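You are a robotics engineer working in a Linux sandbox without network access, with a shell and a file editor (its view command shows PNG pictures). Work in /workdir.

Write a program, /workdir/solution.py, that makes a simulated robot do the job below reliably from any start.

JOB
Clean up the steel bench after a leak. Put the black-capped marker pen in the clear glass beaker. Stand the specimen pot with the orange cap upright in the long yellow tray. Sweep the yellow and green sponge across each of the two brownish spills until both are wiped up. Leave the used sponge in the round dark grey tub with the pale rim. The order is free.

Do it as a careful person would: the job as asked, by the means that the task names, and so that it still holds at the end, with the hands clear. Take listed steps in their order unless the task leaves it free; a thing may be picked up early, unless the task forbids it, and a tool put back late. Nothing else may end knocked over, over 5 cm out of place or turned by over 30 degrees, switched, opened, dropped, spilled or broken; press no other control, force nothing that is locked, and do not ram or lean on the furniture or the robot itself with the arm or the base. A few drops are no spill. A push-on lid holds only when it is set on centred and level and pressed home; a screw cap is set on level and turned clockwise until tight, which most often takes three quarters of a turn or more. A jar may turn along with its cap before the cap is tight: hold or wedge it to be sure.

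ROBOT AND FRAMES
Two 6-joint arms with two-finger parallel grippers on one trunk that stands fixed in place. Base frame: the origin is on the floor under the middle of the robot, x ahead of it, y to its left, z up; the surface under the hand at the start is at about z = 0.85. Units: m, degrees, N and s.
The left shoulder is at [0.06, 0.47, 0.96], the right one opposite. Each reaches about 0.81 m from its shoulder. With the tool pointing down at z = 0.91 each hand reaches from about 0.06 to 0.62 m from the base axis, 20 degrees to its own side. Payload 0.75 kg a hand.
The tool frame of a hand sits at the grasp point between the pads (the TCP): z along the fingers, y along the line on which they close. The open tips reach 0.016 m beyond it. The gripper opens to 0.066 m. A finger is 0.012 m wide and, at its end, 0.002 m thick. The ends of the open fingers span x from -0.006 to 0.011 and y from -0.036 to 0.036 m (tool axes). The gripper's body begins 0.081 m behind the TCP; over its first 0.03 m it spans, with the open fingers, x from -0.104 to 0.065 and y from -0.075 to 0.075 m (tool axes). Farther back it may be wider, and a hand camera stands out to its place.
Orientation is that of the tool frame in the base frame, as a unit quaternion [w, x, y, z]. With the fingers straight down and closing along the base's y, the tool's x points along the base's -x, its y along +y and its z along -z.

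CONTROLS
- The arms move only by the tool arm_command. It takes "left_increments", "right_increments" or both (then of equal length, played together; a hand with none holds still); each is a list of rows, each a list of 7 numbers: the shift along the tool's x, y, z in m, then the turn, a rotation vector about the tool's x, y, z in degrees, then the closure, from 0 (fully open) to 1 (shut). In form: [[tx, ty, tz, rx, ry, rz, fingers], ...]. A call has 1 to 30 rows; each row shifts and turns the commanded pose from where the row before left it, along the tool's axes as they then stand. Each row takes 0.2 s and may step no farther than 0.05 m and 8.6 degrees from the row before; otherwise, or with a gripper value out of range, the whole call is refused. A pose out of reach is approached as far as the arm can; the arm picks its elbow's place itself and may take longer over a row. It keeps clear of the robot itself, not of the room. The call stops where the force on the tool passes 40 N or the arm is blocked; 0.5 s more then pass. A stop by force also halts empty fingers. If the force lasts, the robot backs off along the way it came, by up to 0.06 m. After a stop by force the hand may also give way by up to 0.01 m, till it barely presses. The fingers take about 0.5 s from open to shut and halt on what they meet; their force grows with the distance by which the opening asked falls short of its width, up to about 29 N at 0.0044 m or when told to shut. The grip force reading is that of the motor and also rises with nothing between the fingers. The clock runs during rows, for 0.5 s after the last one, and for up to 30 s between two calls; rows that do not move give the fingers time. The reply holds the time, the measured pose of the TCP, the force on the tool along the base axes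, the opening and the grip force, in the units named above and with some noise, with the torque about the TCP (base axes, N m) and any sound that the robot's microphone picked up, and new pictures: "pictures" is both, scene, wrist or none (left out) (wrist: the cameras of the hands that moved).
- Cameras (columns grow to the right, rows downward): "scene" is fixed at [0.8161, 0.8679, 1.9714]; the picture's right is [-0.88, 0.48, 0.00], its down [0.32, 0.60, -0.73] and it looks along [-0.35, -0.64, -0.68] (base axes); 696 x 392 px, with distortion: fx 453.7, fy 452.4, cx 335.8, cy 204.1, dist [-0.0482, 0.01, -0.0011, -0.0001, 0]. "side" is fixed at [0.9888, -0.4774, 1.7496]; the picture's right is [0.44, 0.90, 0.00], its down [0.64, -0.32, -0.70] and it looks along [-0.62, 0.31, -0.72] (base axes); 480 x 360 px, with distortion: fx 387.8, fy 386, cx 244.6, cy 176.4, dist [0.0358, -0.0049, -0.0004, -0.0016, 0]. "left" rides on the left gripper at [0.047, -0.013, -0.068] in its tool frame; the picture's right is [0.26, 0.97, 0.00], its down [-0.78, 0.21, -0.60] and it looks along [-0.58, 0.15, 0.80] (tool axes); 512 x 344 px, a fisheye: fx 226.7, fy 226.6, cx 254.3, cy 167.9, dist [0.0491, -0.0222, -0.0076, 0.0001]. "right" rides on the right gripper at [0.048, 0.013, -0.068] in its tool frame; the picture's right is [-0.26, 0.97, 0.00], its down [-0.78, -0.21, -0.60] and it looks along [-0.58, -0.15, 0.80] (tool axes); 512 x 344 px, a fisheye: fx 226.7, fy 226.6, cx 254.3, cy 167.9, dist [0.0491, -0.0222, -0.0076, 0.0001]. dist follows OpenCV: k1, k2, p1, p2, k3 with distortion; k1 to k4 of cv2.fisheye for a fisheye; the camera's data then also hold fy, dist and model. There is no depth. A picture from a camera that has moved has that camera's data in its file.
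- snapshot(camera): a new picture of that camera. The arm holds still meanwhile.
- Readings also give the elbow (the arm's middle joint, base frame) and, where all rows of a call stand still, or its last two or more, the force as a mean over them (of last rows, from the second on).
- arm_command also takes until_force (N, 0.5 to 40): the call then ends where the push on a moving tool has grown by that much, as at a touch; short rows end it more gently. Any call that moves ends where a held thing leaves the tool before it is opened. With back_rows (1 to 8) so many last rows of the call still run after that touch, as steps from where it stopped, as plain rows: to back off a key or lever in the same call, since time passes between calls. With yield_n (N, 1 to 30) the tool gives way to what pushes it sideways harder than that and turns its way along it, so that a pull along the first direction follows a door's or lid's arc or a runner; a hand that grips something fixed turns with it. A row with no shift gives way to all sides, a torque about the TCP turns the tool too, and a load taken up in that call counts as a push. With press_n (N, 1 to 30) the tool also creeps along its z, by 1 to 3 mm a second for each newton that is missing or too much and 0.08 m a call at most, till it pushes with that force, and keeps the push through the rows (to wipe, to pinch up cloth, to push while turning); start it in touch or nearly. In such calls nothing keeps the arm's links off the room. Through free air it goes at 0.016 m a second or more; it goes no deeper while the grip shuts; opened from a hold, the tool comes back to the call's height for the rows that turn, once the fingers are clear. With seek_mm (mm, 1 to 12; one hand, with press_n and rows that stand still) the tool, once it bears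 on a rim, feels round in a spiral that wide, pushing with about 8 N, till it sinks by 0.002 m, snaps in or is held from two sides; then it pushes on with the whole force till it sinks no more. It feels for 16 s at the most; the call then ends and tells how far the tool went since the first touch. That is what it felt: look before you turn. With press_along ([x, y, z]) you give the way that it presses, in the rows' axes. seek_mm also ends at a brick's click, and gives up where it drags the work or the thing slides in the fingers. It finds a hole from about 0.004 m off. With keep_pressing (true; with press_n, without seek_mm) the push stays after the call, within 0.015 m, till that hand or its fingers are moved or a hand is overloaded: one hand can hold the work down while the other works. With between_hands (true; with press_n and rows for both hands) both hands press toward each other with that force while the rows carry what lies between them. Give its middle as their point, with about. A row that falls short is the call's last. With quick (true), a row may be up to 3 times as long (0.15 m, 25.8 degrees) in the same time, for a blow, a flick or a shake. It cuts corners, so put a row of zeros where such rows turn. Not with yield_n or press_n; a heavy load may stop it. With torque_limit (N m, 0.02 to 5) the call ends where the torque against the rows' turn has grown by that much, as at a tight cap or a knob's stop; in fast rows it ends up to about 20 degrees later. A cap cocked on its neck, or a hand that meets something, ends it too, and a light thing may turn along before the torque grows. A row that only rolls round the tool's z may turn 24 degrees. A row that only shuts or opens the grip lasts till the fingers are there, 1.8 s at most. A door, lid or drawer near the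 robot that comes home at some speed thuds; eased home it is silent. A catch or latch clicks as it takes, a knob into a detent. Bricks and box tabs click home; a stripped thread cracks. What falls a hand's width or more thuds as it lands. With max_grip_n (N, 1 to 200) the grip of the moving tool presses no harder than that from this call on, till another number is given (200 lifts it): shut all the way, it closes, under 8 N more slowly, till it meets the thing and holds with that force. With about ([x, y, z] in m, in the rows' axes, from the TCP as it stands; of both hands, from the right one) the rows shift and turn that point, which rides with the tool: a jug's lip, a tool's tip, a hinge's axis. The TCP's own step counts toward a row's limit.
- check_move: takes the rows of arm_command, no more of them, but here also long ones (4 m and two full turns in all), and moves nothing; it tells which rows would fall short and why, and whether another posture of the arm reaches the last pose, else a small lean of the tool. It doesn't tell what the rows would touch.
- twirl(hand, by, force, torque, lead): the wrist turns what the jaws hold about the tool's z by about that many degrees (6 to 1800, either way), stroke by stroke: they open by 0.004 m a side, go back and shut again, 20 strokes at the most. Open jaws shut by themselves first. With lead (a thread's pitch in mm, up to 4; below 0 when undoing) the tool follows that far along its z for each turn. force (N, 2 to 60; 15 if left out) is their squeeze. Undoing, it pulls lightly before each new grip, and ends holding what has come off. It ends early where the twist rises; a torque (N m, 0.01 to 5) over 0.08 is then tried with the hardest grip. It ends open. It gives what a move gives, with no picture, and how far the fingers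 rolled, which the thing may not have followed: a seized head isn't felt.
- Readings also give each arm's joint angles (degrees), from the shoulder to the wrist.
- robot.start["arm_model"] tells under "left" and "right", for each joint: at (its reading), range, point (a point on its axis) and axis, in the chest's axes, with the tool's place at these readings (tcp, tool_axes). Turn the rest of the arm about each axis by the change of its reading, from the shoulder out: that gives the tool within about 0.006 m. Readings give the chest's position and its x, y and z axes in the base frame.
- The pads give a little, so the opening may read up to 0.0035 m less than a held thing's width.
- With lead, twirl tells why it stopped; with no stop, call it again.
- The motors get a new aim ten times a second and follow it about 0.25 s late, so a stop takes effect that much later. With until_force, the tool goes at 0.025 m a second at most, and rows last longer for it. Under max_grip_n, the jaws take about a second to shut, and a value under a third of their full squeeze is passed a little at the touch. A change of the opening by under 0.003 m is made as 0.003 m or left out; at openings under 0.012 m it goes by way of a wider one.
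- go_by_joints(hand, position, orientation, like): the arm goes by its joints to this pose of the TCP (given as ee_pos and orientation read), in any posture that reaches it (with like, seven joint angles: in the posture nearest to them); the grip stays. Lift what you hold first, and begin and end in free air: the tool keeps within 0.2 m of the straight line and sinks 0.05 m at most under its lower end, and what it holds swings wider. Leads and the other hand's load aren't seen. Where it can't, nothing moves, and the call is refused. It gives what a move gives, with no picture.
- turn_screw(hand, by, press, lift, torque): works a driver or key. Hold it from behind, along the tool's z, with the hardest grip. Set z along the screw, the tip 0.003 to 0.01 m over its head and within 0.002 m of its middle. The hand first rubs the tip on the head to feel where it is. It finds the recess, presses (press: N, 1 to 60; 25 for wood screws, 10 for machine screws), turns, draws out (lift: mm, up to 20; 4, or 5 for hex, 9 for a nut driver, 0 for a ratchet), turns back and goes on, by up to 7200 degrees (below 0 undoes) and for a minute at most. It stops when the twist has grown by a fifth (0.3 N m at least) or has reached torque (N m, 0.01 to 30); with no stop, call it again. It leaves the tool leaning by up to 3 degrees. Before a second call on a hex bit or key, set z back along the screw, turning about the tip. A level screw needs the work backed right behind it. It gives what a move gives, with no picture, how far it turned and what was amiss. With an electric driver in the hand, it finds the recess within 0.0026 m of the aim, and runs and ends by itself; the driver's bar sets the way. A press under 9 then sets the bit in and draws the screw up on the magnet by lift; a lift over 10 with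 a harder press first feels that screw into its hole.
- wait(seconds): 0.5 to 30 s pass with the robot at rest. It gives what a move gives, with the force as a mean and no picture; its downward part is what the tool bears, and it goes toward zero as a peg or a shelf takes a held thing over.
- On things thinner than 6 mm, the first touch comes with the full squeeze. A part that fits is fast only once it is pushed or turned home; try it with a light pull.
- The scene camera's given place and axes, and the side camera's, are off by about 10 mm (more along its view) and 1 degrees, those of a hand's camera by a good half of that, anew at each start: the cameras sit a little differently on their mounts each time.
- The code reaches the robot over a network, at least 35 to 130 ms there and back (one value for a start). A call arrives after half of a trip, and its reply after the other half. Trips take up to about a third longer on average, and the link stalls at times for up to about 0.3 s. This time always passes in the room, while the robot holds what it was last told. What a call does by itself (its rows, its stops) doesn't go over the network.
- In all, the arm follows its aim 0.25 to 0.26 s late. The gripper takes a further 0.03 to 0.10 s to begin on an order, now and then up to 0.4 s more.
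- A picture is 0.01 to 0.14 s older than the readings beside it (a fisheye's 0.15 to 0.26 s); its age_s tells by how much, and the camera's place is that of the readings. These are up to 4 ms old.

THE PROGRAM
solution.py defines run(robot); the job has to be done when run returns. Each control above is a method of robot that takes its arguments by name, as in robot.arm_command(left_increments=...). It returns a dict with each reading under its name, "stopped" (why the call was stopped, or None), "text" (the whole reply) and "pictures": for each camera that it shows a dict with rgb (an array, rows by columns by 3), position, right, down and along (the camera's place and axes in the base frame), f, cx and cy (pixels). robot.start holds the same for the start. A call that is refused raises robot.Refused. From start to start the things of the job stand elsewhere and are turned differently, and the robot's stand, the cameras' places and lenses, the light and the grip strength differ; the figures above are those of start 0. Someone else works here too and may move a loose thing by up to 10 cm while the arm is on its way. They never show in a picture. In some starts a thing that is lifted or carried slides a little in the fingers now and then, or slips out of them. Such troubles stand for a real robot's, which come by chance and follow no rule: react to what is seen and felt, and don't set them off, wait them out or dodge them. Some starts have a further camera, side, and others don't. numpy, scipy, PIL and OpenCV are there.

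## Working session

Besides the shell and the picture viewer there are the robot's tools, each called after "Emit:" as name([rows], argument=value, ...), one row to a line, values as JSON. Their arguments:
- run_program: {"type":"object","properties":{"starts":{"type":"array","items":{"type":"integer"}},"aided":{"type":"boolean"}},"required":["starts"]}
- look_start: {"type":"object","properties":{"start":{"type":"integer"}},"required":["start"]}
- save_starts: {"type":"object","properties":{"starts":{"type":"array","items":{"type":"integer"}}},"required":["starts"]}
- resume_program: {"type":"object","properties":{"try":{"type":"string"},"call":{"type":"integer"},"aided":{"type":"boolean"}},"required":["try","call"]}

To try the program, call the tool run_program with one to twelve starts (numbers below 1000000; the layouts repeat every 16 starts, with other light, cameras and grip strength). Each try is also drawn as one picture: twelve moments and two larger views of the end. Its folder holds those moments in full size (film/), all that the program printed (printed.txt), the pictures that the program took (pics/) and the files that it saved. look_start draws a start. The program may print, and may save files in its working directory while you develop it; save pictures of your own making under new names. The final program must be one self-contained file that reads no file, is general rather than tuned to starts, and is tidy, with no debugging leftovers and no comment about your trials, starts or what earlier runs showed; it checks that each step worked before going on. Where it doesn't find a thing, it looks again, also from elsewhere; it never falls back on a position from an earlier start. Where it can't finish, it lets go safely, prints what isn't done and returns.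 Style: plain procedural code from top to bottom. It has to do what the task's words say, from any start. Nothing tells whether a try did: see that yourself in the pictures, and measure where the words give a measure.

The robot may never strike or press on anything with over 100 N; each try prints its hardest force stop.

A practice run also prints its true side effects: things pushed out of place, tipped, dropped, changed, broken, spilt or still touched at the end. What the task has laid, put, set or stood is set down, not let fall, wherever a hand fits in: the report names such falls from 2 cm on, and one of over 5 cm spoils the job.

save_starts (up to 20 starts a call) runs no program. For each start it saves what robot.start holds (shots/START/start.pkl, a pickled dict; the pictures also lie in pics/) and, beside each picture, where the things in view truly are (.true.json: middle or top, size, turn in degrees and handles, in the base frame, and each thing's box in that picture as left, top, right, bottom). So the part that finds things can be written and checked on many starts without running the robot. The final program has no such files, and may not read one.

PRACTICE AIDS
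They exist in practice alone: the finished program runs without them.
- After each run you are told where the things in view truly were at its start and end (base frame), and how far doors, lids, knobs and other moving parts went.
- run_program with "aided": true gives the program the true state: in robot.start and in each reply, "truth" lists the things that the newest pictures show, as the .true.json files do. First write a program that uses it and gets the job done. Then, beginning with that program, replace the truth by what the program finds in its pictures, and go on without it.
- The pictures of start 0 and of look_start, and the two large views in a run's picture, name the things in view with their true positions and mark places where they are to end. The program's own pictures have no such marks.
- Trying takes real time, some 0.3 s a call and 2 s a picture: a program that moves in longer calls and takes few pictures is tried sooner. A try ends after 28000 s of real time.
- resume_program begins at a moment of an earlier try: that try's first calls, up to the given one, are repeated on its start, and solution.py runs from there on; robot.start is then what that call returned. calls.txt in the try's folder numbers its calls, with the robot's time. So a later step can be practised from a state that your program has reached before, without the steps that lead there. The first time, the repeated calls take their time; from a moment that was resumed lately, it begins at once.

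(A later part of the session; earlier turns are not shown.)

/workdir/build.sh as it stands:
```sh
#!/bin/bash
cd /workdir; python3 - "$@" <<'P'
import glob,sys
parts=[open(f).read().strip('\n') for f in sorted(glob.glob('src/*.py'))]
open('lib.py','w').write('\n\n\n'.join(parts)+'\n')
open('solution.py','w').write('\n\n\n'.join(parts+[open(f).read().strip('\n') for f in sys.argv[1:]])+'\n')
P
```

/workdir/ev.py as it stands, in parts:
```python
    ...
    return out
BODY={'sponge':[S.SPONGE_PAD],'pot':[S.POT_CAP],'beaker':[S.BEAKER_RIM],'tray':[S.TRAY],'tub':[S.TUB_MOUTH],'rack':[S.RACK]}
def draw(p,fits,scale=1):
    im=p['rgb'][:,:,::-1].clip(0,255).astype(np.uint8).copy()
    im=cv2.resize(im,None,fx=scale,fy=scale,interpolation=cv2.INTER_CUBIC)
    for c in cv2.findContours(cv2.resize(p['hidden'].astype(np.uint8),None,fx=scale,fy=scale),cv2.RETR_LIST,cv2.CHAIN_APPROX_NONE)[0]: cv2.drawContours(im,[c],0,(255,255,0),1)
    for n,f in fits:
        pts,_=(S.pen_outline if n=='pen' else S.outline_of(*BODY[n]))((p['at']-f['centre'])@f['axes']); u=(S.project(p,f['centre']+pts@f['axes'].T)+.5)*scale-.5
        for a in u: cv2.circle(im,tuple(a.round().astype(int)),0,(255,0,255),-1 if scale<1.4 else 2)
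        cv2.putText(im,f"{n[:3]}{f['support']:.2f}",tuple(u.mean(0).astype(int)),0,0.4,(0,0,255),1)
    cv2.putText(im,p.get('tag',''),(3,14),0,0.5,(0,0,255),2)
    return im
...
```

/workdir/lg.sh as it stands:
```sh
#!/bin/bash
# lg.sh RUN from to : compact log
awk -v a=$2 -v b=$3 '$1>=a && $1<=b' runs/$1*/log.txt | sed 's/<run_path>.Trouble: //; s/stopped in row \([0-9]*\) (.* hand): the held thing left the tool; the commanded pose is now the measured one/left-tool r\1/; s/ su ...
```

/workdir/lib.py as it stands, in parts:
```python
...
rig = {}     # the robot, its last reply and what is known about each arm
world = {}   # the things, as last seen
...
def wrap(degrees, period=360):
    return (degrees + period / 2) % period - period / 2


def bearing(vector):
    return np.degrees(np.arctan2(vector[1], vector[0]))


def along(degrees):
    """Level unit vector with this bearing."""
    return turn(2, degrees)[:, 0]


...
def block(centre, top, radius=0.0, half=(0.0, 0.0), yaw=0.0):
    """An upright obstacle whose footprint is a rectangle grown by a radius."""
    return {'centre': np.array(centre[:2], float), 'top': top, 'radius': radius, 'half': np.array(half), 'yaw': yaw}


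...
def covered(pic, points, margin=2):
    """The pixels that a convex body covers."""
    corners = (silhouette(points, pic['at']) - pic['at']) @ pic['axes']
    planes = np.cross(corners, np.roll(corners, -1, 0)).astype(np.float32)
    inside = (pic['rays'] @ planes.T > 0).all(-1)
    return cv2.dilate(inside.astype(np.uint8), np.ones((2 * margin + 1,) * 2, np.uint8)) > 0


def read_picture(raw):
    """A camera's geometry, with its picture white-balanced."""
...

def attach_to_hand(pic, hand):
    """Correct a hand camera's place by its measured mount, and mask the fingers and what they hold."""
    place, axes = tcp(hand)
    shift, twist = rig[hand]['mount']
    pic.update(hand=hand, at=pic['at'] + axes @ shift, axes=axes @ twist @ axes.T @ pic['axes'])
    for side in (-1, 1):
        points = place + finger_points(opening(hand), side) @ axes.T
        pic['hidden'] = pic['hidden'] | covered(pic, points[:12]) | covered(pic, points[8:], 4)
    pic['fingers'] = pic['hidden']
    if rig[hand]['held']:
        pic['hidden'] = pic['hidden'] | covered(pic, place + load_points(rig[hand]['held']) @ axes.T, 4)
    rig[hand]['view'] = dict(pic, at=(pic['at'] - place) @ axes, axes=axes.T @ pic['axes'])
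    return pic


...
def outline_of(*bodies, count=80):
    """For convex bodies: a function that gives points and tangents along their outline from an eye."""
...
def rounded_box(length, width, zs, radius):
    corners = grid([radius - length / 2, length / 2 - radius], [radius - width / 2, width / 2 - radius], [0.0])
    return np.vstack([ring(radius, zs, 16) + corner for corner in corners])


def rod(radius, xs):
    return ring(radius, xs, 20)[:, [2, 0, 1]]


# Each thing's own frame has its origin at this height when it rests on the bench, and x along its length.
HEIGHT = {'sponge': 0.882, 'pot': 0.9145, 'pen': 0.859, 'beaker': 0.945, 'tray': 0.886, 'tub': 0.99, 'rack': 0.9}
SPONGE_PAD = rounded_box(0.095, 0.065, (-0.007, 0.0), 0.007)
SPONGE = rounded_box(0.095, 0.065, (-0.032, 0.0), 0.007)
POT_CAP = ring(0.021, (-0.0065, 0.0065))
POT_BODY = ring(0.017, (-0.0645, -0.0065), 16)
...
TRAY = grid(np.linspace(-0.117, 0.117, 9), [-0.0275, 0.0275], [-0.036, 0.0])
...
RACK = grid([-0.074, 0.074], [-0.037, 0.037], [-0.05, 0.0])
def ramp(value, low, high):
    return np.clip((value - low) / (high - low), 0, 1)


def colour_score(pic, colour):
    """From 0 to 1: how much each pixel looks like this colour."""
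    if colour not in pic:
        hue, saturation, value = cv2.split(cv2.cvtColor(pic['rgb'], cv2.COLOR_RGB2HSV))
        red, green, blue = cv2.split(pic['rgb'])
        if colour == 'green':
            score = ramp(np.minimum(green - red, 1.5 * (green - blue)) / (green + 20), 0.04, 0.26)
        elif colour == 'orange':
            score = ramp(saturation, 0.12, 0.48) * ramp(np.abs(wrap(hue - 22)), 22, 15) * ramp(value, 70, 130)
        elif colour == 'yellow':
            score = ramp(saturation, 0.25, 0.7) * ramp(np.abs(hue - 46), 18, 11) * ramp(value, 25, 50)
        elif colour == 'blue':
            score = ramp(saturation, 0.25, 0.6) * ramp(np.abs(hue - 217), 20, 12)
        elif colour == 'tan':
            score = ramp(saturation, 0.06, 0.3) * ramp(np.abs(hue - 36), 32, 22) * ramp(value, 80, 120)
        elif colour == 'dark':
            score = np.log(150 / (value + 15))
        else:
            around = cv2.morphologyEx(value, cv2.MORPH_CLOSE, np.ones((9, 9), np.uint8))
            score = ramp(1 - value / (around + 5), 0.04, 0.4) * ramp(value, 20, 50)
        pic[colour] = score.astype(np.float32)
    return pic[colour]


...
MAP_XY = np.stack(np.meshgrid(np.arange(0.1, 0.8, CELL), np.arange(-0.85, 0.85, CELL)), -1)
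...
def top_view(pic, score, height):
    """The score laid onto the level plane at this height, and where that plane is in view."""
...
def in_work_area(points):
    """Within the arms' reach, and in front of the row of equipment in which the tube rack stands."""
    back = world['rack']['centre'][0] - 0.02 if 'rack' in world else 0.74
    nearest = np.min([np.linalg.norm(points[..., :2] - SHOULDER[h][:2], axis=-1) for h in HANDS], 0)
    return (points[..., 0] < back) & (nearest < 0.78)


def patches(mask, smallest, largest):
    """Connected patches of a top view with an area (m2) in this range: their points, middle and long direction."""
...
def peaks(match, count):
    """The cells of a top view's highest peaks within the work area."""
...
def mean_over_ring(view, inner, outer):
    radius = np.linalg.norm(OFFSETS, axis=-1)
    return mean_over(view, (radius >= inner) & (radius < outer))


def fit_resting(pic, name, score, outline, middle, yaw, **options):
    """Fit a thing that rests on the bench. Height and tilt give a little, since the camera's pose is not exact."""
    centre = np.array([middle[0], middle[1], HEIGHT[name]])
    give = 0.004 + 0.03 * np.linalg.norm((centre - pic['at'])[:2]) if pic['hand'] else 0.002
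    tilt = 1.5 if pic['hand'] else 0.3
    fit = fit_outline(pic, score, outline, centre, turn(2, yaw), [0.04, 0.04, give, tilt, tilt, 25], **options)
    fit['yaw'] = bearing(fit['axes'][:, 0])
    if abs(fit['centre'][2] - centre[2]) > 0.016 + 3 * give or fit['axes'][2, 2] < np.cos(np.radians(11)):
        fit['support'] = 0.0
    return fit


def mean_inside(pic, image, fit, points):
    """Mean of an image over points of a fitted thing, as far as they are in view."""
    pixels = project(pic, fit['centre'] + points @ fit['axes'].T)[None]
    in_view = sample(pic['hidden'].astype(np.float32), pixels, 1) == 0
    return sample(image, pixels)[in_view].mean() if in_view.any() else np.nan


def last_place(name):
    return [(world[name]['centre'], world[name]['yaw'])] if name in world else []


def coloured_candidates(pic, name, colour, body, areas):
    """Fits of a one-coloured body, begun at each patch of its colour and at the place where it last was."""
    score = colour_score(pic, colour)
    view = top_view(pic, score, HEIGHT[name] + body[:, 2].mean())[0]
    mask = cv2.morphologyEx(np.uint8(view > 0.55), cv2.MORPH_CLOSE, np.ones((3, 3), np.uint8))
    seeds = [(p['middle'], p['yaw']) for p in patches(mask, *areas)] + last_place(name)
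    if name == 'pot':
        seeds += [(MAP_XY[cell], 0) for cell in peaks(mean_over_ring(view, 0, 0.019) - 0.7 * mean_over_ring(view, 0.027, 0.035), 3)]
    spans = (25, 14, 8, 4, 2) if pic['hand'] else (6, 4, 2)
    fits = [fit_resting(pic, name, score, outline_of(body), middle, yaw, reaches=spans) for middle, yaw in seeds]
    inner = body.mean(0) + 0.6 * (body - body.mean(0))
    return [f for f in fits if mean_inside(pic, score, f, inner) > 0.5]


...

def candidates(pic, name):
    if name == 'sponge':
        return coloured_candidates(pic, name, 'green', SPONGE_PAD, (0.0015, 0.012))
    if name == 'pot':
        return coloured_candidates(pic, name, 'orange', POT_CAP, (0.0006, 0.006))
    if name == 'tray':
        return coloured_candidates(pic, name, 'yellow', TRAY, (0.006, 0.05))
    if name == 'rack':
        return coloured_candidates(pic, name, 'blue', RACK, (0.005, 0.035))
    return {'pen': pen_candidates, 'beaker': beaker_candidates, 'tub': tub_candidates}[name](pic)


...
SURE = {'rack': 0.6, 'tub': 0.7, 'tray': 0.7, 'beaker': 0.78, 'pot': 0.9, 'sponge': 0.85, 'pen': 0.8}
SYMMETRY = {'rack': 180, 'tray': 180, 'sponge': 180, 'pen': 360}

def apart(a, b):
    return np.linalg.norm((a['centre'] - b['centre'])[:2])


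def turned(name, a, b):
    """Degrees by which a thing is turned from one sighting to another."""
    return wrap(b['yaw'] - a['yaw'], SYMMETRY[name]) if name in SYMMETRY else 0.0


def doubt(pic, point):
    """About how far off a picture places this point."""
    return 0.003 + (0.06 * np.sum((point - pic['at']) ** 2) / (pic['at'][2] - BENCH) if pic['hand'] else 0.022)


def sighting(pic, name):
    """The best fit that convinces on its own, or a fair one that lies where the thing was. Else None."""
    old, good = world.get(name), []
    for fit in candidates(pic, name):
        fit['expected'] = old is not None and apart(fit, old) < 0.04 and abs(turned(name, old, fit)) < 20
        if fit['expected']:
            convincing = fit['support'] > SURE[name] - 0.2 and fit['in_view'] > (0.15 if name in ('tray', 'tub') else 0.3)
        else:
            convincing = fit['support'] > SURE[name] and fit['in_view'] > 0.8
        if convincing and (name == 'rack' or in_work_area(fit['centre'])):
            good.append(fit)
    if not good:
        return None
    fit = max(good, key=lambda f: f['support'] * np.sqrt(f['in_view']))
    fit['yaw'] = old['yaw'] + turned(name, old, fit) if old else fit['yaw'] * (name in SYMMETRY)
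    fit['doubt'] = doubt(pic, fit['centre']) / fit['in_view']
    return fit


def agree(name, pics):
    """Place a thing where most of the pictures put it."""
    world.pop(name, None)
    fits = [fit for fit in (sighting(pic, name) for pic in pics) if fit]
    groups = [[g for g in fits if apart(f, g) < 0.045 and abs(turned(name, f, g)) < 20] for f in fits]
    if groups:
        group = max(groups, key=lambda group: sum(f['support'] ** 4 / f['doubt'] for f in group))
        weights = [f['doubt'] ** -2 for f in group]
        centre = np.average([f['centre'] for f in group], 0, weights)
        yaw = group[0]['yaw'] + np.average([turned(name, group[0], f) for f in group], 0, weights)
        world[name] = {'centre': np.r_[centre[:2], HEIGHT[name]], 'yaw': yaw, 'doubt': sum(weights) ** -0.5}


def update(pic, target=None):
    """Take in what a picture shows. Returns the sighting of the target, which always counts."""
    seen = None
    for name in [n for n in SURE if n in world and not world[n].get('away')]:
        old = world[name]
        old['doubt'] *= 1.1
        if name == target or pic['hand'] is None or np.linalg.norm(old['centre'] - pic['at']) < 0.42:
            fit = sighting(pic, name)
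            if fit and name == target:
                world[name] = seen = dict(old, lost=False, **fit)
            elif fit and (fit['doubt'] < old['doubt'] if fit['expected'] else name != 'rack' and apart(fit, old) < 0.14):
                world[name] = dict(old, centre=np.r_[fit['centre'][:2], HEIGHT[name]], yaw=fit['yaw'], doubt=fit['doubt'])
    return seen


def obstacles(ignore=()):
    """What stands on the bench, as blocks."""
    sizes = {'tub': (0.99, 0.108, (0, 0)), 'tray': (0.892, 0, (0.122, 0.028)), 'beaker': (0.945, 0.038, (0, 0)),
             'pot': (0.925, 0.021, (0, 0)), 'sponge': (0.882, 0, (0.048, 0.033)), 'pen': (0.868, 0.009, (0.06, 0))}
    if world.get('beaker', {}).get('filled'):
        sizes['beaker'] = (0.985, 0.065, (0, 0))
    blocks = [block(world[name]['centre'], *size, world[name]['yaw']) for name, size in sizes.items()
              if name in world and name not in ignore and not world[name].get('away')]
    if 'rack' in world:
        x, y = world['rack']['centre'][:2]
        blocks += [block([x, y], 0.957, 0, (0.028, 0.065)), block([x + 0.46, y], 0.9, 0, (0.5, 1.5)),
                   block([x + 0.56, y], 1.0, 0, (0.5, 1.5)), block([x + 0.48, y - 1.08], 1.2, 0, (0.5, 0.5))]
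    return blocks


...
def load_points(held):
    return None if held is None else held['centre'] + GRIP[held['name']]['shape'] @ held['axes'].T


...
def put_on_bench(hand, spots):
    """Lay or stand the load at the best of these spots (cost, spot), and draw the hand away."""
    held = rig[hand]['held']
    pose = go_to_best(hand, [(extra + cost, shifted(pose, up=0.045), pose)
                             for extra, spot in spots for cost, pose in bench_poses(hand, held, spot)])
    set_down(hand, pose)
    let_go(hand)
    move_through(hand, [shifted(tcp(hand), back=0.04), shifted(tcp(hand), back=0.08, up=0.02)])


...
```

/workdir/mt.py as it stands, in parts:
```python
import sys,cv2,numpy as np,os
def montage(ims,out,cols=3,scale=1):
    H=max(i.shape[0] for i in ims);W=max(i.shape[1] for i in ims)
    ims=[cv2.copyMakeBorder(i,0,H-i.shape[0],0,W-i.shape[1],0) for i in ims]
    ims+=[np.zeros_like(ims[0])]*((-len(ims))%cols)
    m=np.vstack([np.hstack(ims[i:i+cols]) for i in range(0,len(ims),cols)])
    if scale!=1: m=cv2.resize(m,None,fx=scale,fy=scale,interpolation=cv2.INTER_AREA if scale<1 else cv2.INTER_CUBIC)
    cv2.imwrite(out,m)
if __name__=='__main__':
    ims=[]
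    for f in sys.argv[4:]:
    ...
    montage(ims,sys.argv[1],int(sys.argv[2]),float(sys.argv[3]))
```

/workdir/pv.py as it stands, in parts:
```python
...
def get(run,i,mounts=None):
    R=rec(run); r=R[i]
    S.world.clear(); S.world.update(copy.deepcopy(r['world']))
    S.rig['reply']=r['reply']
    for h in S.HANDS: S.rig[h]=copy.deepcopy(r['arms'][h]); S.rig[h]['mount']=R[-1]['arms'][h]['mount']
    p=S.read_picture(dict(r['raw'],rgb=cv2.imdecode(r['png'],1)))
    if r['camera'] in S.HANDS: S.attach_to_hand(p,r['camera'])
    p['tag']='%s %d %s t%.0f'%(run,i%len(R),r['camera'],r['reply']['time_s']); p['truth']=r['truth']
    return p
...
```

```bash
cd /workdir; ./lg.sh 014_ 0 999 | grep -vE ' go '
```

```text
 9.4 agree sponge [0.324,0.054,0.882] yaw 92 0.1s (p1)
 9.4 spills [([0.428,-0.243],5852),([0.402,-0.065],4812)]
 9.4 VARIANT 0.05 0.022 0.014 10
 11.5 fingers left (0.05,) 0.050 0.0
 15.8 update sponge [0.322,0.059,0.883] yaw 91 sup 1.00 view 1.00 tcp [0.321,0.073,0.975] hl [-88,10] (p2)
 22.5 update sponge [0.320,0.060,0.884] yaw 91 sup 1.00 view 0.82 tcp [0.323,0.062,0.909] hl [-89,10] (p3)
 27.2 down tcp [0.322,0.062,0.883] w 0.050 g 1.0 F [-1.7,0,13.9] goal [0.320,0.062,0.877]
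 31.8 fingers left (0.014,) 0.012 6.1 (p4) [1 stops]
 34.4 up tcp [0.323,0.058,0.952] w 0.014 g 0.0 F [-1.1,1,-8.4] [([0.319,0.067,0.866],None)] (p5)
 44.2 waited tcp [0.324,0.058,0.956] w 0.014 g 0.1 F [2.8,-3,-4.2] [([0.319,0.067,0.866],None)] (p6)
 47.4 fingers left (0.066,) 0.065 0.1
 49.0 released [([0.314,0.068,0.866],None)]
 50.2 update sponge [0.314,0.057,0.882] yaw 92 sup 1.00 view 1.00 tcp [0.321,0.06,0.982] hl [-88,11] (p7)
 50.2 VARIANT 0.05 0.022 0.0 10
 53.7 fingers left (0.05,) 0.049 0.0
 55.6 update sponge [0.314,0.057,0.883] yaw 92 sup 1.00 view 1.00 tcp [0.312,0.079,0.973] hl [-88,10] (p8)
 62.0 update sponge [0.312,0.058,0.883] yaw 92 sup 1.00 view 0.82 tcp [0.314,0.059,0.910] hl [-88,10] (p9)
 66.6 down tcp [0.314,0.06,0.884] w 0.050 g 0.3 F [-0.4,4,10.7] goal [0.312,0.061,0.877]
 73.8 fingers left (0,) 0.001 0.8 (p10)
 77.9 up tcp [0.313,0.058,0.951] w 0.000 g 0.1 F [-0.9,1.5,-8.3] [([0.314,0.067,0.866],None)] (p11) [1 stops]
 87.6 waited tcp [0.313,0.057,0.955] w 0.000 g 0.1 F [1.8,-3,-4.4] [([0.314,0.067,0.866],None)] (p12)
 90.9 fingers left (0.066,) 0.065 0.0
 92.5 released [([0.336,0.068,0.866],None)]
 93.7 update sponge [0.337,0.057,0.884] yaw 93 sup 1.00 view 1.00 tcp [0.311,0.057,0.980] hl [-89,11] (p13)
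 93.7 VARIANT 0.056 0.024 0.022 10
 97.3 fingers left (0.056,) 0.055 0.0
 99.4 update sponge [0.337,0.058,0.883] yaw 92 sup 1.00 view 1.00 tcp [0.336,0.077,0.972] hl [-87,10] (p14)
 105.0 update sponge [0.335,0.059,0.883] yaw 93 sup 1.00 view 0.82 tcp [0.336,0.060,0.905] hl [-87,10] (p15)
 109.8 down tcp [0.336,0.059,0.882] w 0.056 g 1.8 F [1.5,-2.3,13.8] goal [0.335,0.062,0.875]
 114.8 fingers left (0.022,) 0.021 4.6 (p16) [1 stops]
 117.4 up tcp [0.339,0.058,0.950] w 0.023 g 0.0 F [-1.8,0.4,-9.4] [([0.338,0.067,0.866],None)] (p17)
 127.2 waited tcp [0.341,0.057,0.955] w 0.023 g 0.1 F [2.7,-3.1,-5.4] [([0.338,0.067,0.866],None)] (p18)
 130.9 fingers left (0.066,) 0.065 0.0
 132.5 released [([0.339,0.068,0.866],None)]
 133.7 update sponge [0.340,0.058,0.883] yaw 95 sup 1.00 view 1.00 tcp [0.335,0.061,0.979] hl [-87,11] (p19)
 133.7 VARIANT 0.042 0.022 0.0 10
 137.1 fingers left (0.042,) 0.041 0.0
 139.0 update sponge [0.34,0.058,0.883] yaw 94 sup 1.00 view 0.94 tcp [0.338,0.08,0.972] hl [-85,10] (p20)
 145.5 update sponge [0.337,0.059,0.884] yaw 94 sup 1.00 view 0.78 tcp [0.340,0.061,0.906] hl [-86,10] (p21)
 150.3 down tcp [0.338,0.061,0.885] w 0.042 g 0.3 F [-0.3,0.7,13.9] goal [0.337,0.061,0.877]
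 154.3 fingers left (0,) 0.0 24.6 (p22)
 157.1 up tcp [0.339,0.062,0.945] w 0.000 g 22.7 F [0.1,1.8,-8.2] [([0.32,0.069,0.935],None)] (p23)
 166.8 waited tcp [0.340,0.061,0.950] w 0.000 g 22.8 F [2.6,-4,-5.1] [([0.32,0.068,0.94],None)] (p24)
 170.1 fingers left (0.066,) 0.066 0.0
 171.7 released [([0.297,0.064,0.866],None)]
 172.8 update sponge [0.297,0.055,0.881] yaw 107 sup 1.00 view 0.97 tcp [0.338,0.063,0.975] hl [-85,11] (p25)
 172.8 VARIANT 0.05 0.016 0.0 10
 176.6 fingers left (0.05,) 0.050 0.0
 179.0 update sponge [0.296,0.053,0.884] yaw 107 sup 1.00 view 1.00 tcp [0.288,0.073,0.978] hl [-73,10] (p26)
 185.4 update sponge [0.295,0.055,0.884] yaw 107 sup 1.00 view 0.80 tcp [0.295,0.055,0.909] hl [-73,10] (p27)
 190.4 down tcp [0.295,0.056,0.889] w 0.050 g 1.0 F [-5,10.8,6.7] goal [0.294,0.057,0.884]
 197.6 fingers left (0,) 0.000 0.0 (p28)
 201.6 up tcp [0.293,0.052,0.953] w 0.000 g 0.0 F [-8.9,15.4,-4.6] [([0.298,0.066,0.866],None)] (p29) [1 stops]
 211.4 waited tcp [0.294,0.051,0.954] w 0.000 g 0.1 F [-4.6,8,-0.6] [([0.298,0.066,0.866],None)] (p30)
 214.6 fingers left (0.066,) 0.066 0.0
 216.3 released [([0.3,0.067,0.866],None)]
 217.4 update sponge [0.300,0.056,0.884] yaw 108 sup 1.00 view 1.00 tcp [0.295,0.053,0.988] hl [-73,12] (p31)
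 217.4 VARIANT 0.05 0.022 0.0 28
 221.3 fingers left (0.05,) 0.050 0.0
 223.6 update sponge [0.300,0.056,0.885] yaw 108 sup 1.00 view 1.00 tcp [0.285,0.108,0.966] hl [-72,28] (p32)
 229.2 update sponge [0.298,0.058,0.886] yaw 107 sup 1.00 view 0.84 tcp [0.298,0.061,0.908] hl [-71,28] (p33)
 233.3 update sponge [0.298,0.058,0.886] yaw 108 sup 1.00 view 0.84 tcp [0.295,0.065,0.909] hl [-72,28] (p34)
 238.0 down tcp [0.297,0.062,0.886] w 0.050 g 1.4 F [-1,2.1,12.9] goal [0.296,0.065,0.878]
 241.9 fingers left (0,) 0.001 28.6 (p35)
 246.0 up tcp [0.300,0.062,0.953] w 0.000 g 22.6 F [-1.7,0.4,-10] [([0.296,0.063,0.866],None)] (p36) [1 stops]
 255.7 waited tcp [0.301,0.061,0.958] w 0.000 g 22.6 F [2.5,-3.4,-5.5] [([0.296,0.063,0.866],None)] (p37)
 259.0 fingers left (0.066,) 0.065 0.1
 260.6 released [([0.271,0.054,0.866],None)]
 261.7 update sponge [0.271,0.046,0.885] yaw 115 sup 0.94 view 0.64 tcp [0.300,0.062,0.984] hl [-73,30] (p38)
```

```bash
cd /workdir; cat > ed.py <<'E'
def sub(f,a,b):
    f=f if '/' in f or f.endswith('.py') else [x for x in __import__('glob').glob('src/%s*'%f)][0]
    s=open(f).read(); assert s.count(a)==1,(f,a,s.count(a)); open(f,'w').write(s.replace(a,b))
def func(f,name,new):
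    """replace a whole top-level function"""
    import re,glob
    f=glob.glob('src/%s*'%f)[0]; s=open(f).read()
    m=re.search(r'^def %s\(.*?(?=^\n\n\S|\Z)'%name,s,re.S|re.M); assert m,name
    open(f,'w').write(s[:m.start()]+new.strip('\n')+'\n'+s[m.end():])
E
python3 - <<'E'
from ed import *
sub('60',"""# Each thing's own frame has its origin at this height when it rests on the bench, and x along its length.
HEIGHT = {'sponge': 0.882, 'pot': 0.9145, 'pen': 0.859, 'beaker': 0.945, 'tray': 0.886, 'tub': 0.99, 'rack': 0.9}
""","""# The forms in which the things can rest on the bench, and the height of each one's origin. Its x is along its length.
HEIGHT = {'sponge': 0.882, 'sponge on edge': 0.915, 'pot': 0.9145, 'lying pot': 0.871, 'pen': 0.859, 'beaker': 0.945,
          'tray': 0.886, 'tub': 0.99, 'rack': 0.9}
""")
sub('60',"POT_CAP = ring","SPONGE_ON_EDGE = rounded_box(0.095, 0.032, (-0.065, 0.0), 0.004)\nPOT_CAP = ring")
sub('60',"""        elif colour == 'blue':""","""        elif colour == 'foam':
            score = np.maximum(colour_score(pic, 'green'), ramp(saturation, 0.2, 0.5) * ramp(np.abs(hue - 55), 17, 12))
        elif colour == 'blue':""")
sub('60',"def fit_resting(pic, name, score,","def fit_resting(pic, form, score,")
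sub('60',"centre = np.array([middle[0], middle[1], HEIGHT[name]])","centre = np.array([middle[0], middle[1], HEIGHT[form]])")
sub('60',"    fit['yaw'] = bearing(fit['axes'][:, 0])\n","    fit.update(form=form, yaw=bearing(fit['axes'][:, 0]))\n")
func('60','coloured_candidates','''
def coloured_candidates(pic, name, form, colour, body, areas, fill=0.5):
    """Fits of a one-coloured body, begun at each patch of its colour and at the place where it last was."""
    score = colour_score(pic, colour)
    view = top_view(pic, score, HEIGHT[form] + body[:, 2].mean())[0]
    mask = cv2.morphologyEx(np.uint8(view > 0.55), cv2.MORPH_CLOSE, np.ones((3, 3), np.uint8))
    seeds = [(p['middle'], p['yaw']) for p in patches(mask, *areas)] + last_place(name)
    if form == 'pot':
        seeds += [(MAP_XY[cell], 0) for cell in peaks(mean_over_ring(view, 0, 0.019) - 0.7 * mean_over_ring(view, 0.027, 0.035), 3)]
    spans = (25, 14, 8, 4, 2) if pic['hand'] else (6, 4, 2)
    fits = [fit_resting(pic, form, score, outline_of(body), middle, yaw, reaches=spans) for middle, yaw in seeds]
    inner = body.mean(0) + 0.6 * (body - body.mean(0))
    return [f for f in fits if not mean_inside(pic, score, f, inner) < fill]


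def sponge_candidates(pic):
    """The sponge is known by its green pad, or by its whole outline where the pad isn't on top."""
    fits = coloured_candidates(pic, 'sponge', 'sponge', 'green', SPONGE_PAD, (0.0015, 0.012), 0.3)
    if not any(f['support'] > 0.8 and f['in_view'] > 0.5 for f in fits):
        for form, body in (('sponge', SPONGE), ('sponge on edge', SPONGE_ON_EDGE)):
            fits += coloured_candidates(pic, 'sponge', form, 'foam', body, (0.002, 0.016))
    return fits
''')
func('60','candidates','''
def candidates(pic, name):
    if name == 'pot':
        return coloured_candidates(pic, name, name, 'orange', POT_CAP, (0.0006, 0.006))
    if name == 'tray':
        return coloured_candidates(pic, name, name, 'yellow', TRAY, (0.006, 0.05), 0.2)
    if name == 'rack':
        return coloured_candidates(pic, name, name, 'blue', RACK, (0.005, 0.035))
    return {'sponge': sponge_candidates, 'pen': pen_candidates, 'beaker': beaker_candidates, 'tub': tub_candidates}[name](pic)
''')
sub('70',"SYMMETRY = {'rack': 180, 'tray': 180, 'sponge': 180, 'pen': 360}","SYMMETRY = {'rack': 180, 'tray': 180, 'sponge': 180, 'sponge on edge': 180, 'pen': 360, 'lying pot': 360}")
func('70','turned','''
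def turned(a, b):
    """Degrees by which a thing is turned from one sighting to another."""
    return wrap(b['yaw'] - a['yaw'], SYMMETRY[b['form']]) if b['form'] in SYMMETRY else 0.0


def alike(a, b):
    return a['form'] == b['form'] and apart(a, b) < 0.042 and abs(turned(a, b)) < 20


def resting(form, place, yaw, doubt=0.01):
    return {'form': form, 'centre': np.r_[place[:2], HEIGHT[form]], 'yaw': yaw * (form in SYMMETRY), 'doubt': doubt}
''')
func('70','sighting','''
def sighting(pic, name):
    """The best fit that convinces on its own, or a fair one that lies where the thing was. Else None."""
    old, good = world.get(name), []
    for fit in candidates(pic, name):
        if name == 'tray' and old and fit['in_view'] < 0.6:     # with its ends hidden it can't be placed lengthways
            fit['centre'] = fit['centre'] - along(fit['yaw']) * ((fit['centre'] - old['centre']) @ along(fit['yaw']))
        fit['expected'] = old is not None and alike(old, fit)
        if fit['expected']:
            convincing = fit['support'] > SURE[name] - 0.2 * min(2 * fit['in_view'], 1) and fit['in_view'] > LEAST_VIEW[name]
        else:
            convincing = fit['support'] > SURE[name] and fit['in_view'] > 0.8
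        if convincing and (name == 'rack' or in_work_area(fit['centre'])):
            good.append(fit)
    if not good:
        return None
    fit = max(good, key=lambda f: f['support'] * np.sqrt(f['in_view']))
    fit['yaw'] = old['yaw'] + turned(old, fit) if fit['expected'] else fit['yaw'] * (fit['form'] in SYMMETRY)
    fit['doubt'] = doubt(pic, fit['centre']) / fit['in_view']
    return fit
''')
sub('70',"SYMMETRY = {","LEAST_VIEW = {'rack': 0.3, 'tub': 0.12, 'tray': 0.12, 'beaker': 0.18, 'pot': 0.3, 'sponge': 0.3, 'pen': 0.3}\nSYMMETRY = {")
sub('70',"if apart(f, g) < 0.045 and abs(turned(name, f, g)) < 20]","if alike(f, g)]")
sub('70',"turned(name, group[0], f)","turned(group[0], f)")
sub('70',"{'centre': np.r_[centre[:2], HEIGHT[name]], 'yaw': yaw, 'doubt': sum(weights) ** -0.5}","resting(group[0]['form'], centre, yaw, sum(weights) ** -0.5)")
sub('70',"dict(old, centre=np.r_[fit['centre'][:2], HEIGHT[name]], yaw=fit['yaw'], doubt=fit['doubt'])","dict(old, **resting(fit['form'], fit['centre'], fit['yaw'], fit['doubt']))")
sub('70',"""'sponge': (0.882, 0, (0.048, 0.033)), 'pen': (0.868, 0.009, (0.06, 0))}""","""'lying pot': (0.892, 0.021, (0.05, 0)), 'pen': (0.868, 0.009, (0.06, 0)),
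             'sponge': (0.882, 0, (0.048, 0.033)), 'sponge on edge': (0.915, 0, (0.048, 0.016))}""")
sub('70',"""    blocks = [block(world[name]['centre'], *size, world[name]['yaw']) for name, size in sizes.items()
              if name in world and name not in ignore and not world[name].get('away')]""","""    things = [world[name] for name in sizes if name in world and name not in ignore]
    blocks = [block(thing['centre'], *sizes[thing['form']], thing['yaw']) for thing in things if not thing.get('away')]""")
# the sponge's mask
sub('50',"""    if rig[hand]['held']:
        pic['hidden'] = pic['hidden'] | covered(pic, place + load_points(rig[hand]['held']) @ axes.T, 4)
""","""    held = rig[hand]['held']
    if held:
        load = covered(pic, place + load_points(held) @ axes.T, 3)
        pic['hidden'] = pic['hidden'] | (foam_mask(pic, load) if held['name'] == 'sponge' else load)
""")
sub('50',"def attach_to_hand(",'''def foam_mask(pic, expected):
    """A squeezed sponge has no fixed shape: its pixels are the patch of its colours that fills most of its place."""
    labels = cv2.connectedComponents(np.uint8(colour_score(pic, 'foam') > 0.55))[1]
    counts = np.bincount(labels[expected], minlength=2)[1:]
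    if counts.max() < 0.2 * expected.sum():
        return expected
    mask = np.zeros(labels.shape, np.uint8)
    cv2.fillConvexPoly(mask, cv2.convexHull(cv2.findNonZero(np.uint8(labels == counts.argmax() + 1))), 1)
    return cv2.dilate(mask, np.ones((11, 11), np.uint8)) > 0


def attach_to_hand(''')
E
./build.sh debug.py
python3 - <<'E'
import re
s=open('/workdir/pv.py').read()
s=s.replace("    S.rig['reply']=r['reply']\n","    S.rig['reply']=r['reply']\n    for n in S.SURE:\n        if n in S.world: S.world[n].setdefault('form',n)\n")
s=s.replace("    p=S.read_picture(dict(r['raw']","    for h in S.HANDS:\n        if S.rig[h]['held']: S.rig[h]['held'].setdefault('form',S.rig[h]['held']['name'])\n    p=S.read_picture(dict(r['raw']")
open('/workdir/pv.py','w').write(s)
s=open('/workdir/ev.py').read()
s=s.replace("'rack':[S.RACK]}","'rack':[S.RACK],'sponge on edge':[S.SPONGE_ON_EDGE],'lying pot':[S.rod(0.021,(-0.0065,0.0065)),S.rod(0.017,(-0.0645,-0.0065))]}").replace("S.outline_of(*BODY[n])","S.outline_of(*BODY[f.get('form',n)])")
open('/workdir/ev.py','w').write(s)
E
cat > t10.py <<'E'
from pv import *
for run,idx in (('012_start3',range(44,62)),('012_start4',range(35,52))):
    for i in idx:
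        p=get(run,i); S.world.pop('sponge',None)
        c=sorted(S.candidates(p,'sponge'),key=lambda f:-f['support']*f['in_view'])
        print(p['tag'],[(f['form'][7:],f['centre'].round(3).tolist(),round(f['yaw']),round(float(f['support']),2),round(float(f['in_view']),2)) for f in c[:2] if f['support']>0.5])
E
python3 t10.py
```

```text
012_start3 44 left t298 []
012_start3 45 left t305 [('', [0.293, 0.163, 0.884], 71, 1.0, 1.0), ('', [0.366, 0.528, 0.852], 95, 0.62, 1.0)]
012_start3 46 left t311 []
012_start3 47 left t315 [('', [0.299, 0.17, 0.883], 70, 0.94, 1.0)]
012_start3 48 scene t316 [('', [0.321, 0.15, 0.88], 70, 0.84, 1.0), ('on edge', [0.304, 0.115, 0.915], 91, 0.54, 1.0)]
012_start3 49 side t317 [('', [0.292, 0.157, 0.881], 71, 1.0, 1.0), ('on edge', [0.306, 0.152, 0.915], 71, 1.0, 1.0)]
012_start3 50 right t325 []
012_start3 51 right t328 [('on edge', [0.674, 0.315, 0.903], 138, 0.56, 1.0)]
012_start3 52 right t331 [('', [0.297, 0.176, 0.873], 72, 0.93, 1.0)]
012_start3 53 left t339 []
012_start3 54 left t342 []
012_start3 55 left t345 []
012_start3 56 left t348 []
012_start3 57 left t351 []
012_start3 58 scene t352 [('', [0.321, 0.149, 0.88], 70, 0.81, 1.0), ('on edge', [0.307, 0.122, 0.915], 91, 0.54, 1.0)]
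012_start3 59 side t354 [('', [0.293, 0.156, 0.881], 71, 1.0, 1.0), ('on edge', [0.306, 0.152, 0.915], 70, 0.99, 1.0)]
012_start3 60 right t358 []
012_start3 61 right t362 []
012_start4 35 right t313 [('on edge', [0.419, 0.007, 0.919], 88, 0.56, 0.85)]
012_start4 36 right t320 [('on edge', [0.413, 0.007, 0.914], 68, 0.96, 1.0)]
012_start4 37 left t332 [('on edge', [0.405, 0.013, 0.909], 74, 0.8, 1.0), ('', [0.417, 0.011, 0.886], 76, 0.7, 1.0)]
012_start4 38 left t337 [('on edge', [0.41, -0.001, 0.91], 73, 0.84, 1.0), ('', [0.424, -0.055, 0.837], 75, 0.68, 1.0)]
012_start4 39 scene t338 [('on edge', [0.419, 0.001, 0.914], 74, 0.86, 1.0)]
012_start4 40 side t339 [('on edge', [0.398, 0.005, 0.914], 74, 0.9, 1.0)]
012_start4 41 right t347 []
012_start4 42 right t350 [('on edge', [0.413, 0.009, 0.901], 70, 0.9, 1.0), ('', [0.488, 0.245, 0.846], 83, 0.78, 0.99)]
012_start4 43 right t353 [('', [0.427, 0.021, 0.882], 69, 0.52, 0.62)]
012_start4 44 left t361 [('', [0.46, 0.235, 0.852], 88, 0.8, 1.0), ('on edge', [0.424, 0.224, 0.928], 89, 0.69, 1.0)]
012_start4 45 left t364 []
012_start4 46 left t367 [('on edge', [0.433, 0.243, 0.938], 86, 0.68, 1.0)]
012_start4 47 left t370 []
012_start4 48 left t373 [('', [0.48, 0.198, 0.846], 86, 0.54, 1.0)]
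012_start4 49 scene t374 [('on edge', [0.417, -0.001, 0.914], 75, 0.96, 1.0)]
012_start4 50 side t376 [('on edge', [0.398, 0.005, 0.914], 74, 0.91, 1.0)]
012_start4 51 right t380 []
```

```bash
cd /workdir; ls; wc -l src/*; cat build.sh; cat src/10_head.py src/20_geometry.py src/30_motion.py
```

```text
build.sh
collect.py
debug.py
dump.py
ed.py
ev.py
ev2.py
exp.py
expbase.py
fing.pkl
fing.py
geo.py
kin.py
lg.sh
lib.py
mont.py
mt.py
pc.py
pics
pv.py
runs
shots
solution.py
src
start0
t1.py
t10.py
t2.py
t3.py
t4.py
t5.py
t6.py
t7.py
t8.py
t8b.py
t9.py
truepose.py
v
   26 src/10_head.py
   90 src/20_geometry.py
  112 src/30_motion.py
   96 src/40_plan.py
  204 src/50_camera.py
  241 src/60_find.py
   92 src/70_track.py
   33 src/75_spill.py
  377 src/80_act.py
  298 src/90_job.py
 1569 total
#!/bin/bash
cd /workdir; python3 - "$@" <<'P'
import glob,sys
parts=[open(f).read().strip('\n') for f in sorted(glob.glob('src/*.py'))]
open('lib.py','w').write('\n\n\n'.join(parts)+'\n')
open('solution.py','w').write('\n\n\n'.join(parts+[open(f).read().strip('\n') for f in sys.argv[1:]])+'\n')
P
"""Clean up the bench: pen into the beaker, pot into the tray, wipe the spills, sponge into the tub."""
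import cv2
import numpy as np
from scipy.optimize import least_squares
from scipy.spatial.transform import Rotation

BENCH = 0.85
UP = np.array([0.0, 0.0, 1.0])
HANDS = ('left', 'right')

# The arms. Joints: waist, shoulder, elbow, forearm roll, wrist pitch, wrist roll.
SHOULDER = {'left': np.array([0.06, 0.47, 0.96]), 'right': np.array([0.06, -0.47, 0.96])}
UPPER_ARM, FOREARM, WRIST_TO_TCP, ELBOW_OFFSET = 0.3059, 0.300, 0.1997, 11.31
JOINT_LOW = np.array([-110.0, -70.0, 40.0, -170.0, 14.0, -168.0])
JOINT_HIGH = np.array([110.0, 66.0, 150.0, 170.0, 126.0, 168.0])
OPEN = 0.066
TIP = 0.016

rig = {}     # the robot, its last reply and what is known about each arm
world = {}   # the things, as last seen




class Trouble(Exception):
    """A step didn't go as it should."""
# ---------------------------------------------------------------- geometry

def turn(axis, degrees):
    """Rotation matrix about the x, y or z axis (0, 1 or 2)."""
    c, s = np.cos(np.radians(degrees)), np.sin(np.radians(degrees))
    i, j = (axis + 1) % 3, (axis + 2) % 3
    m = np.eye(3)
    m[i, i], m[i, j], m[j, i], m[j, j] = c, -s, s, c
    return m


def wrap(degrees, period=360):
    return (degrees + period / 2) % period - period / 2


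def bearing(vector):
    return np.degrees(np.arctan2(vector[1], vector[0]))


def along(degrees):
    """Level unit vector with this bearing."""
    return turn(2, degrees)[:, 0]


def tool_axes(heading, lean):
    """Fingers closing level, across the heading, and leaning that way from straight down."""
    return turn(2, heading) @ turn(1, 180 - lean)


def heading_and_lean(axes):
    heading = bearing(axes[:, 1]) - 90
    return wrap(heading), np.degrees(np.arctan2(axes[:, 2] @ along(heading), -axes[2, 2]))


def arm_pose(hand, q):
    """Place and axes of the TCP at these joint angles, then the elbow's and the wrist's places."""
    axes = turn(2, q[0]) @ turn(1, q[1])
    elbow = SHOULDER[hand] + UPPER_ARM * (axes @ turn(1, ELBOW_OFFSET))[:, 2]
    axes = axes @ turn(1, q[2])
    wrist = elbow + FOREARM * axes[:, 2]
    axes = axes @ turn(2, q[3]) @ turn(1, q[4]) @ turn(2, q[5])
    return wrist + WRIST_TO_TCP * axes[:, 2], axes, elbow, wrist


def arm_joints(hand, place, axes):
    """Joint angles for a pose of the TCP; a straight arm where it is too far."""
    d = place - WRIST_TO_TCP * axes[:, 2] - SHOULDER[hand]
    cosine = np.clip((d @ d - UPPER_ARM ** 2 - FOREARM ** 2) / (2 * UPPER_ARM * FOREARM), -1, 1)
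    bend = np.arccos(cosine)
    rise = np.arctan2(np.hypot(d[0], d[1]), d[2]) - np.arctan2(FOREARM * np.sin(bend), UPPER_ARM + FOREARM * cosine)
    q = [bearing(d), np.degrees(rise) - ELBOW_OFFSET, np.degrees(bend) + ELBOW_OFFSET]
    w = (turn(2, q[0]) @ turn(1, q[1] + q[2])).T @ axes
    return np.array(q + [bearing(w[:, 2]), np.degrees(np.arccos(np.clip(w[2, 2], -1, 1))), bearing([-w[2, 0], w[2, 1]])])


def joint_room(q):
    """Degrees left to the nearest end of the range that is used."""
    return min((q - JOINT_LOW).min(), (JOINT_HIGH - q).min())


def straight(start, end):
    """Poses on the straight way from one pose to another, without the first."""
    twist = Rotation.from_matrix(start[1].T @ end[1]).as_rotvec()
    count = int(max(np.linalg.norm(end[0] - start[0]) / 0.02, np.degrees(np.linalg.norm(twist)) / 5)) + 1
    return [(start[0] + t * (end[0] - start[0]), start[1] @ Rotation.from_rotvec(t * twist).as_matrix())
            for t in np.linspace(0, 1, count + 1)[1:]]


def to_polar(hand, pose):
    """A pose as reach, bearing, height, heading from that bearing, and lean."""
    d = pose[0] - SHOULDER[hand]
    heading, lean = heading_and_lean(pose[1])
    return np.array([np.hypot(d[0], d[1]), bearing(d), pose[0][2], wrap(heading - bearing(d)), lean])


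def from_polar(hand, polar):
    place = SHOULDER[hand] + polar[0] * along(polar[1])
    place[2] = polar[2]
    return place, tool_axes(polar[1] + polar[3], polar[4])


def swing(hand, corners):
    """Poses on the way round the shoulder through these polar corners, without the first."""
    poses = []
    for a, b in zip(corners, corners[1:]):
        d = b - a
        count = int(max(np.hypot(d[0], d[2]) / 0.025, abs(d[1]) * max(a[0], b[0]) / 1.5,
                        np.hypot(d[1] + d[3], d[4]) / 6)) + 1
        poses += [from_polar(hand, a + t * d) for t in np.linspace(0, 1, count + 1)[1:]]
    return poses
# ---------------------------------------------------------------- moving the arms

def tcp(hand):
    w, x, y, z = rig['reply'][hand + '_orientation']
    return np.array(rig['reply'][hand + '_ee_pos']), Rotation.from_quat([x, y, z, w]).as_matrix()


def opening(hand):
    return rig['reply'][hand + '_gripper_width']


def lag_range(hand, q):
    """How far each joint's command leads it (degrees) when it turns backward and forward against its friction."""
    place, _, _, wrist = arm_pose(hand, q)
    reach = np.linalg.norm(((place + wrist) / 2 - SHOULDER[hand])[:2])
    return np.array([-0.15, -4.5 * reach, -0.8, -0.2, -0.7, -0.1]), np.array([0.15, 0.3, 0.1, 0.2, -0.3, 0.1])


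def follow(hand, poses, pressing=False):
    """Run through the poses with the joints' friction allowed for. Returns why the arm stopped early, or None.

    What the arm falls short by is made up in the next move, unless it is pressing on something.
    """
    arm = rig[hand]
    while poses:
        q, lag, rows = arm_joints(hand, *tcp(hand)), arm['lag'], []
        sent = arm_pose(hand, q + lag)[:2]
        while poses and len(rows) <= 22:
            goal, poses = arm_joints(hand, *poses[0]), poses[1:]
            q, lag = goal, np.clip(lag + 10 * (goal - q), *lag_range(hand, goal))
            place, axes = arm_pose(hand, q + lag)[:2]
            shift = place - sent[0]
            twist = Rotation.from_matrix(sent[1].T @ axes).as_rotvec()
            parts = int(max(np.linalg.norm(shift) / 0.045, np.degrees(np.linalg.norm(twist)) / 8)) + 1
            for k in range(parts):
                now = sent[1] @ Rotation.from_rotvec(twist * k / parts).as_matrix()
                rows.append([*(now.T @ shift / parts).tolist(), *np.degrees(twist / parts).tolist(), arm['closure']])
            sent = place, axes
        stopped = command(hand, rows)
        if stopped:
            return stopped
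        reached = arm_joints(hand, *tcp(hand))
        arm['lag'] = q + lag - reached if pressing else np.clip(q + lag - reached, *lag_range(hand, reached))
    return None


def command(hand, rows, **options):
    try:
        rig['reply'] = rig['robot'].arm_command(**{hand + '_increments': rows}, pictures='none', **options)
    except rig['robot'].Refused as refusal:
        return 'refused: %s' % refusal
    if rig['reply']['stopped']:
        rig[hand]['lag'] = np.clip(0.0, *lag_range(hand, arm_joints(hand, *tcp(hand))))
    return rig['reply']['stopped']


def grips(hand):
    """Whether the fingers still feel what the hand took."""
    low, high = GRIP[rig[hand]['held']['name']]['reads']
    return low < opening(hand) < high and rig['reply'][hand + '_grasp_force'] > 2.5


def move(hand, poses, pressing=False):
    """Follow the poses to their end. A stop for a load that turns out to be still in the fingers is passed over."""
    for _ in range(8):
        stopped = follow(hand, poses, pressing)
        if rig[hand]['held'] and not grips(hand):
            raise Trouble('the %s slipped out of the fingers' % rig[hand]['held']['name'])
        if not stopped:
            return
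        if 'left the tool' not in stopped:
            break
        place, axes = tcp(hand)
        poses = poses[np.argmin([np.linalg.norm(p - place) + 0.1 * np.linalg.norm(a - axes) for p, a in poses]):]
    raise Trouble(stopped)


def move_through(hand, corners):
    poses = [tcp(hand)]
    for corner in corners:
        poses += straight(poses[-1], corner)
    move(hand, poses[1:])


def reach(hand, pose, within=0.002):
    """Go straight to a pose and correct until the reading is that near to it."""
    for _ in range(4):
        move_through(hand, [pose])
        if np.linalg.norm(tcp(hand)[0] - pose[0]) < within:
            return


def shifted(pose, up=0.0, back=0.0):
    return pose[0] + up * UP - back * pose[1][:, 2], pose[1]


def lower(hand, pose):
    """Sink toward a pose in short steps. Tells whether something bore the hand on the way."""
    start = tcp(hand)[0]
    for goal in np.linspace(start, pose[0], int(np.linalg.norm(pose[0] - start) / 0.003) + 2)[1:]:
        move(hand, [(goal, pose[1])], pressing=True)
        if tcp(hand)[0][2] - goal[2] > 0.0035:
            return True
    return False


def set_fingers(hand, width, force=200):
    """Open or shut the fingers to a width, pressing no harder than the force."""
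    closure = rig[hand]['closure'] = float(1 - width / OPEN)
    for _ in range(3):
        if not command(hand, [[0.0] * 6 + [closure]] * 3, max_grip_n=force):
            return
```

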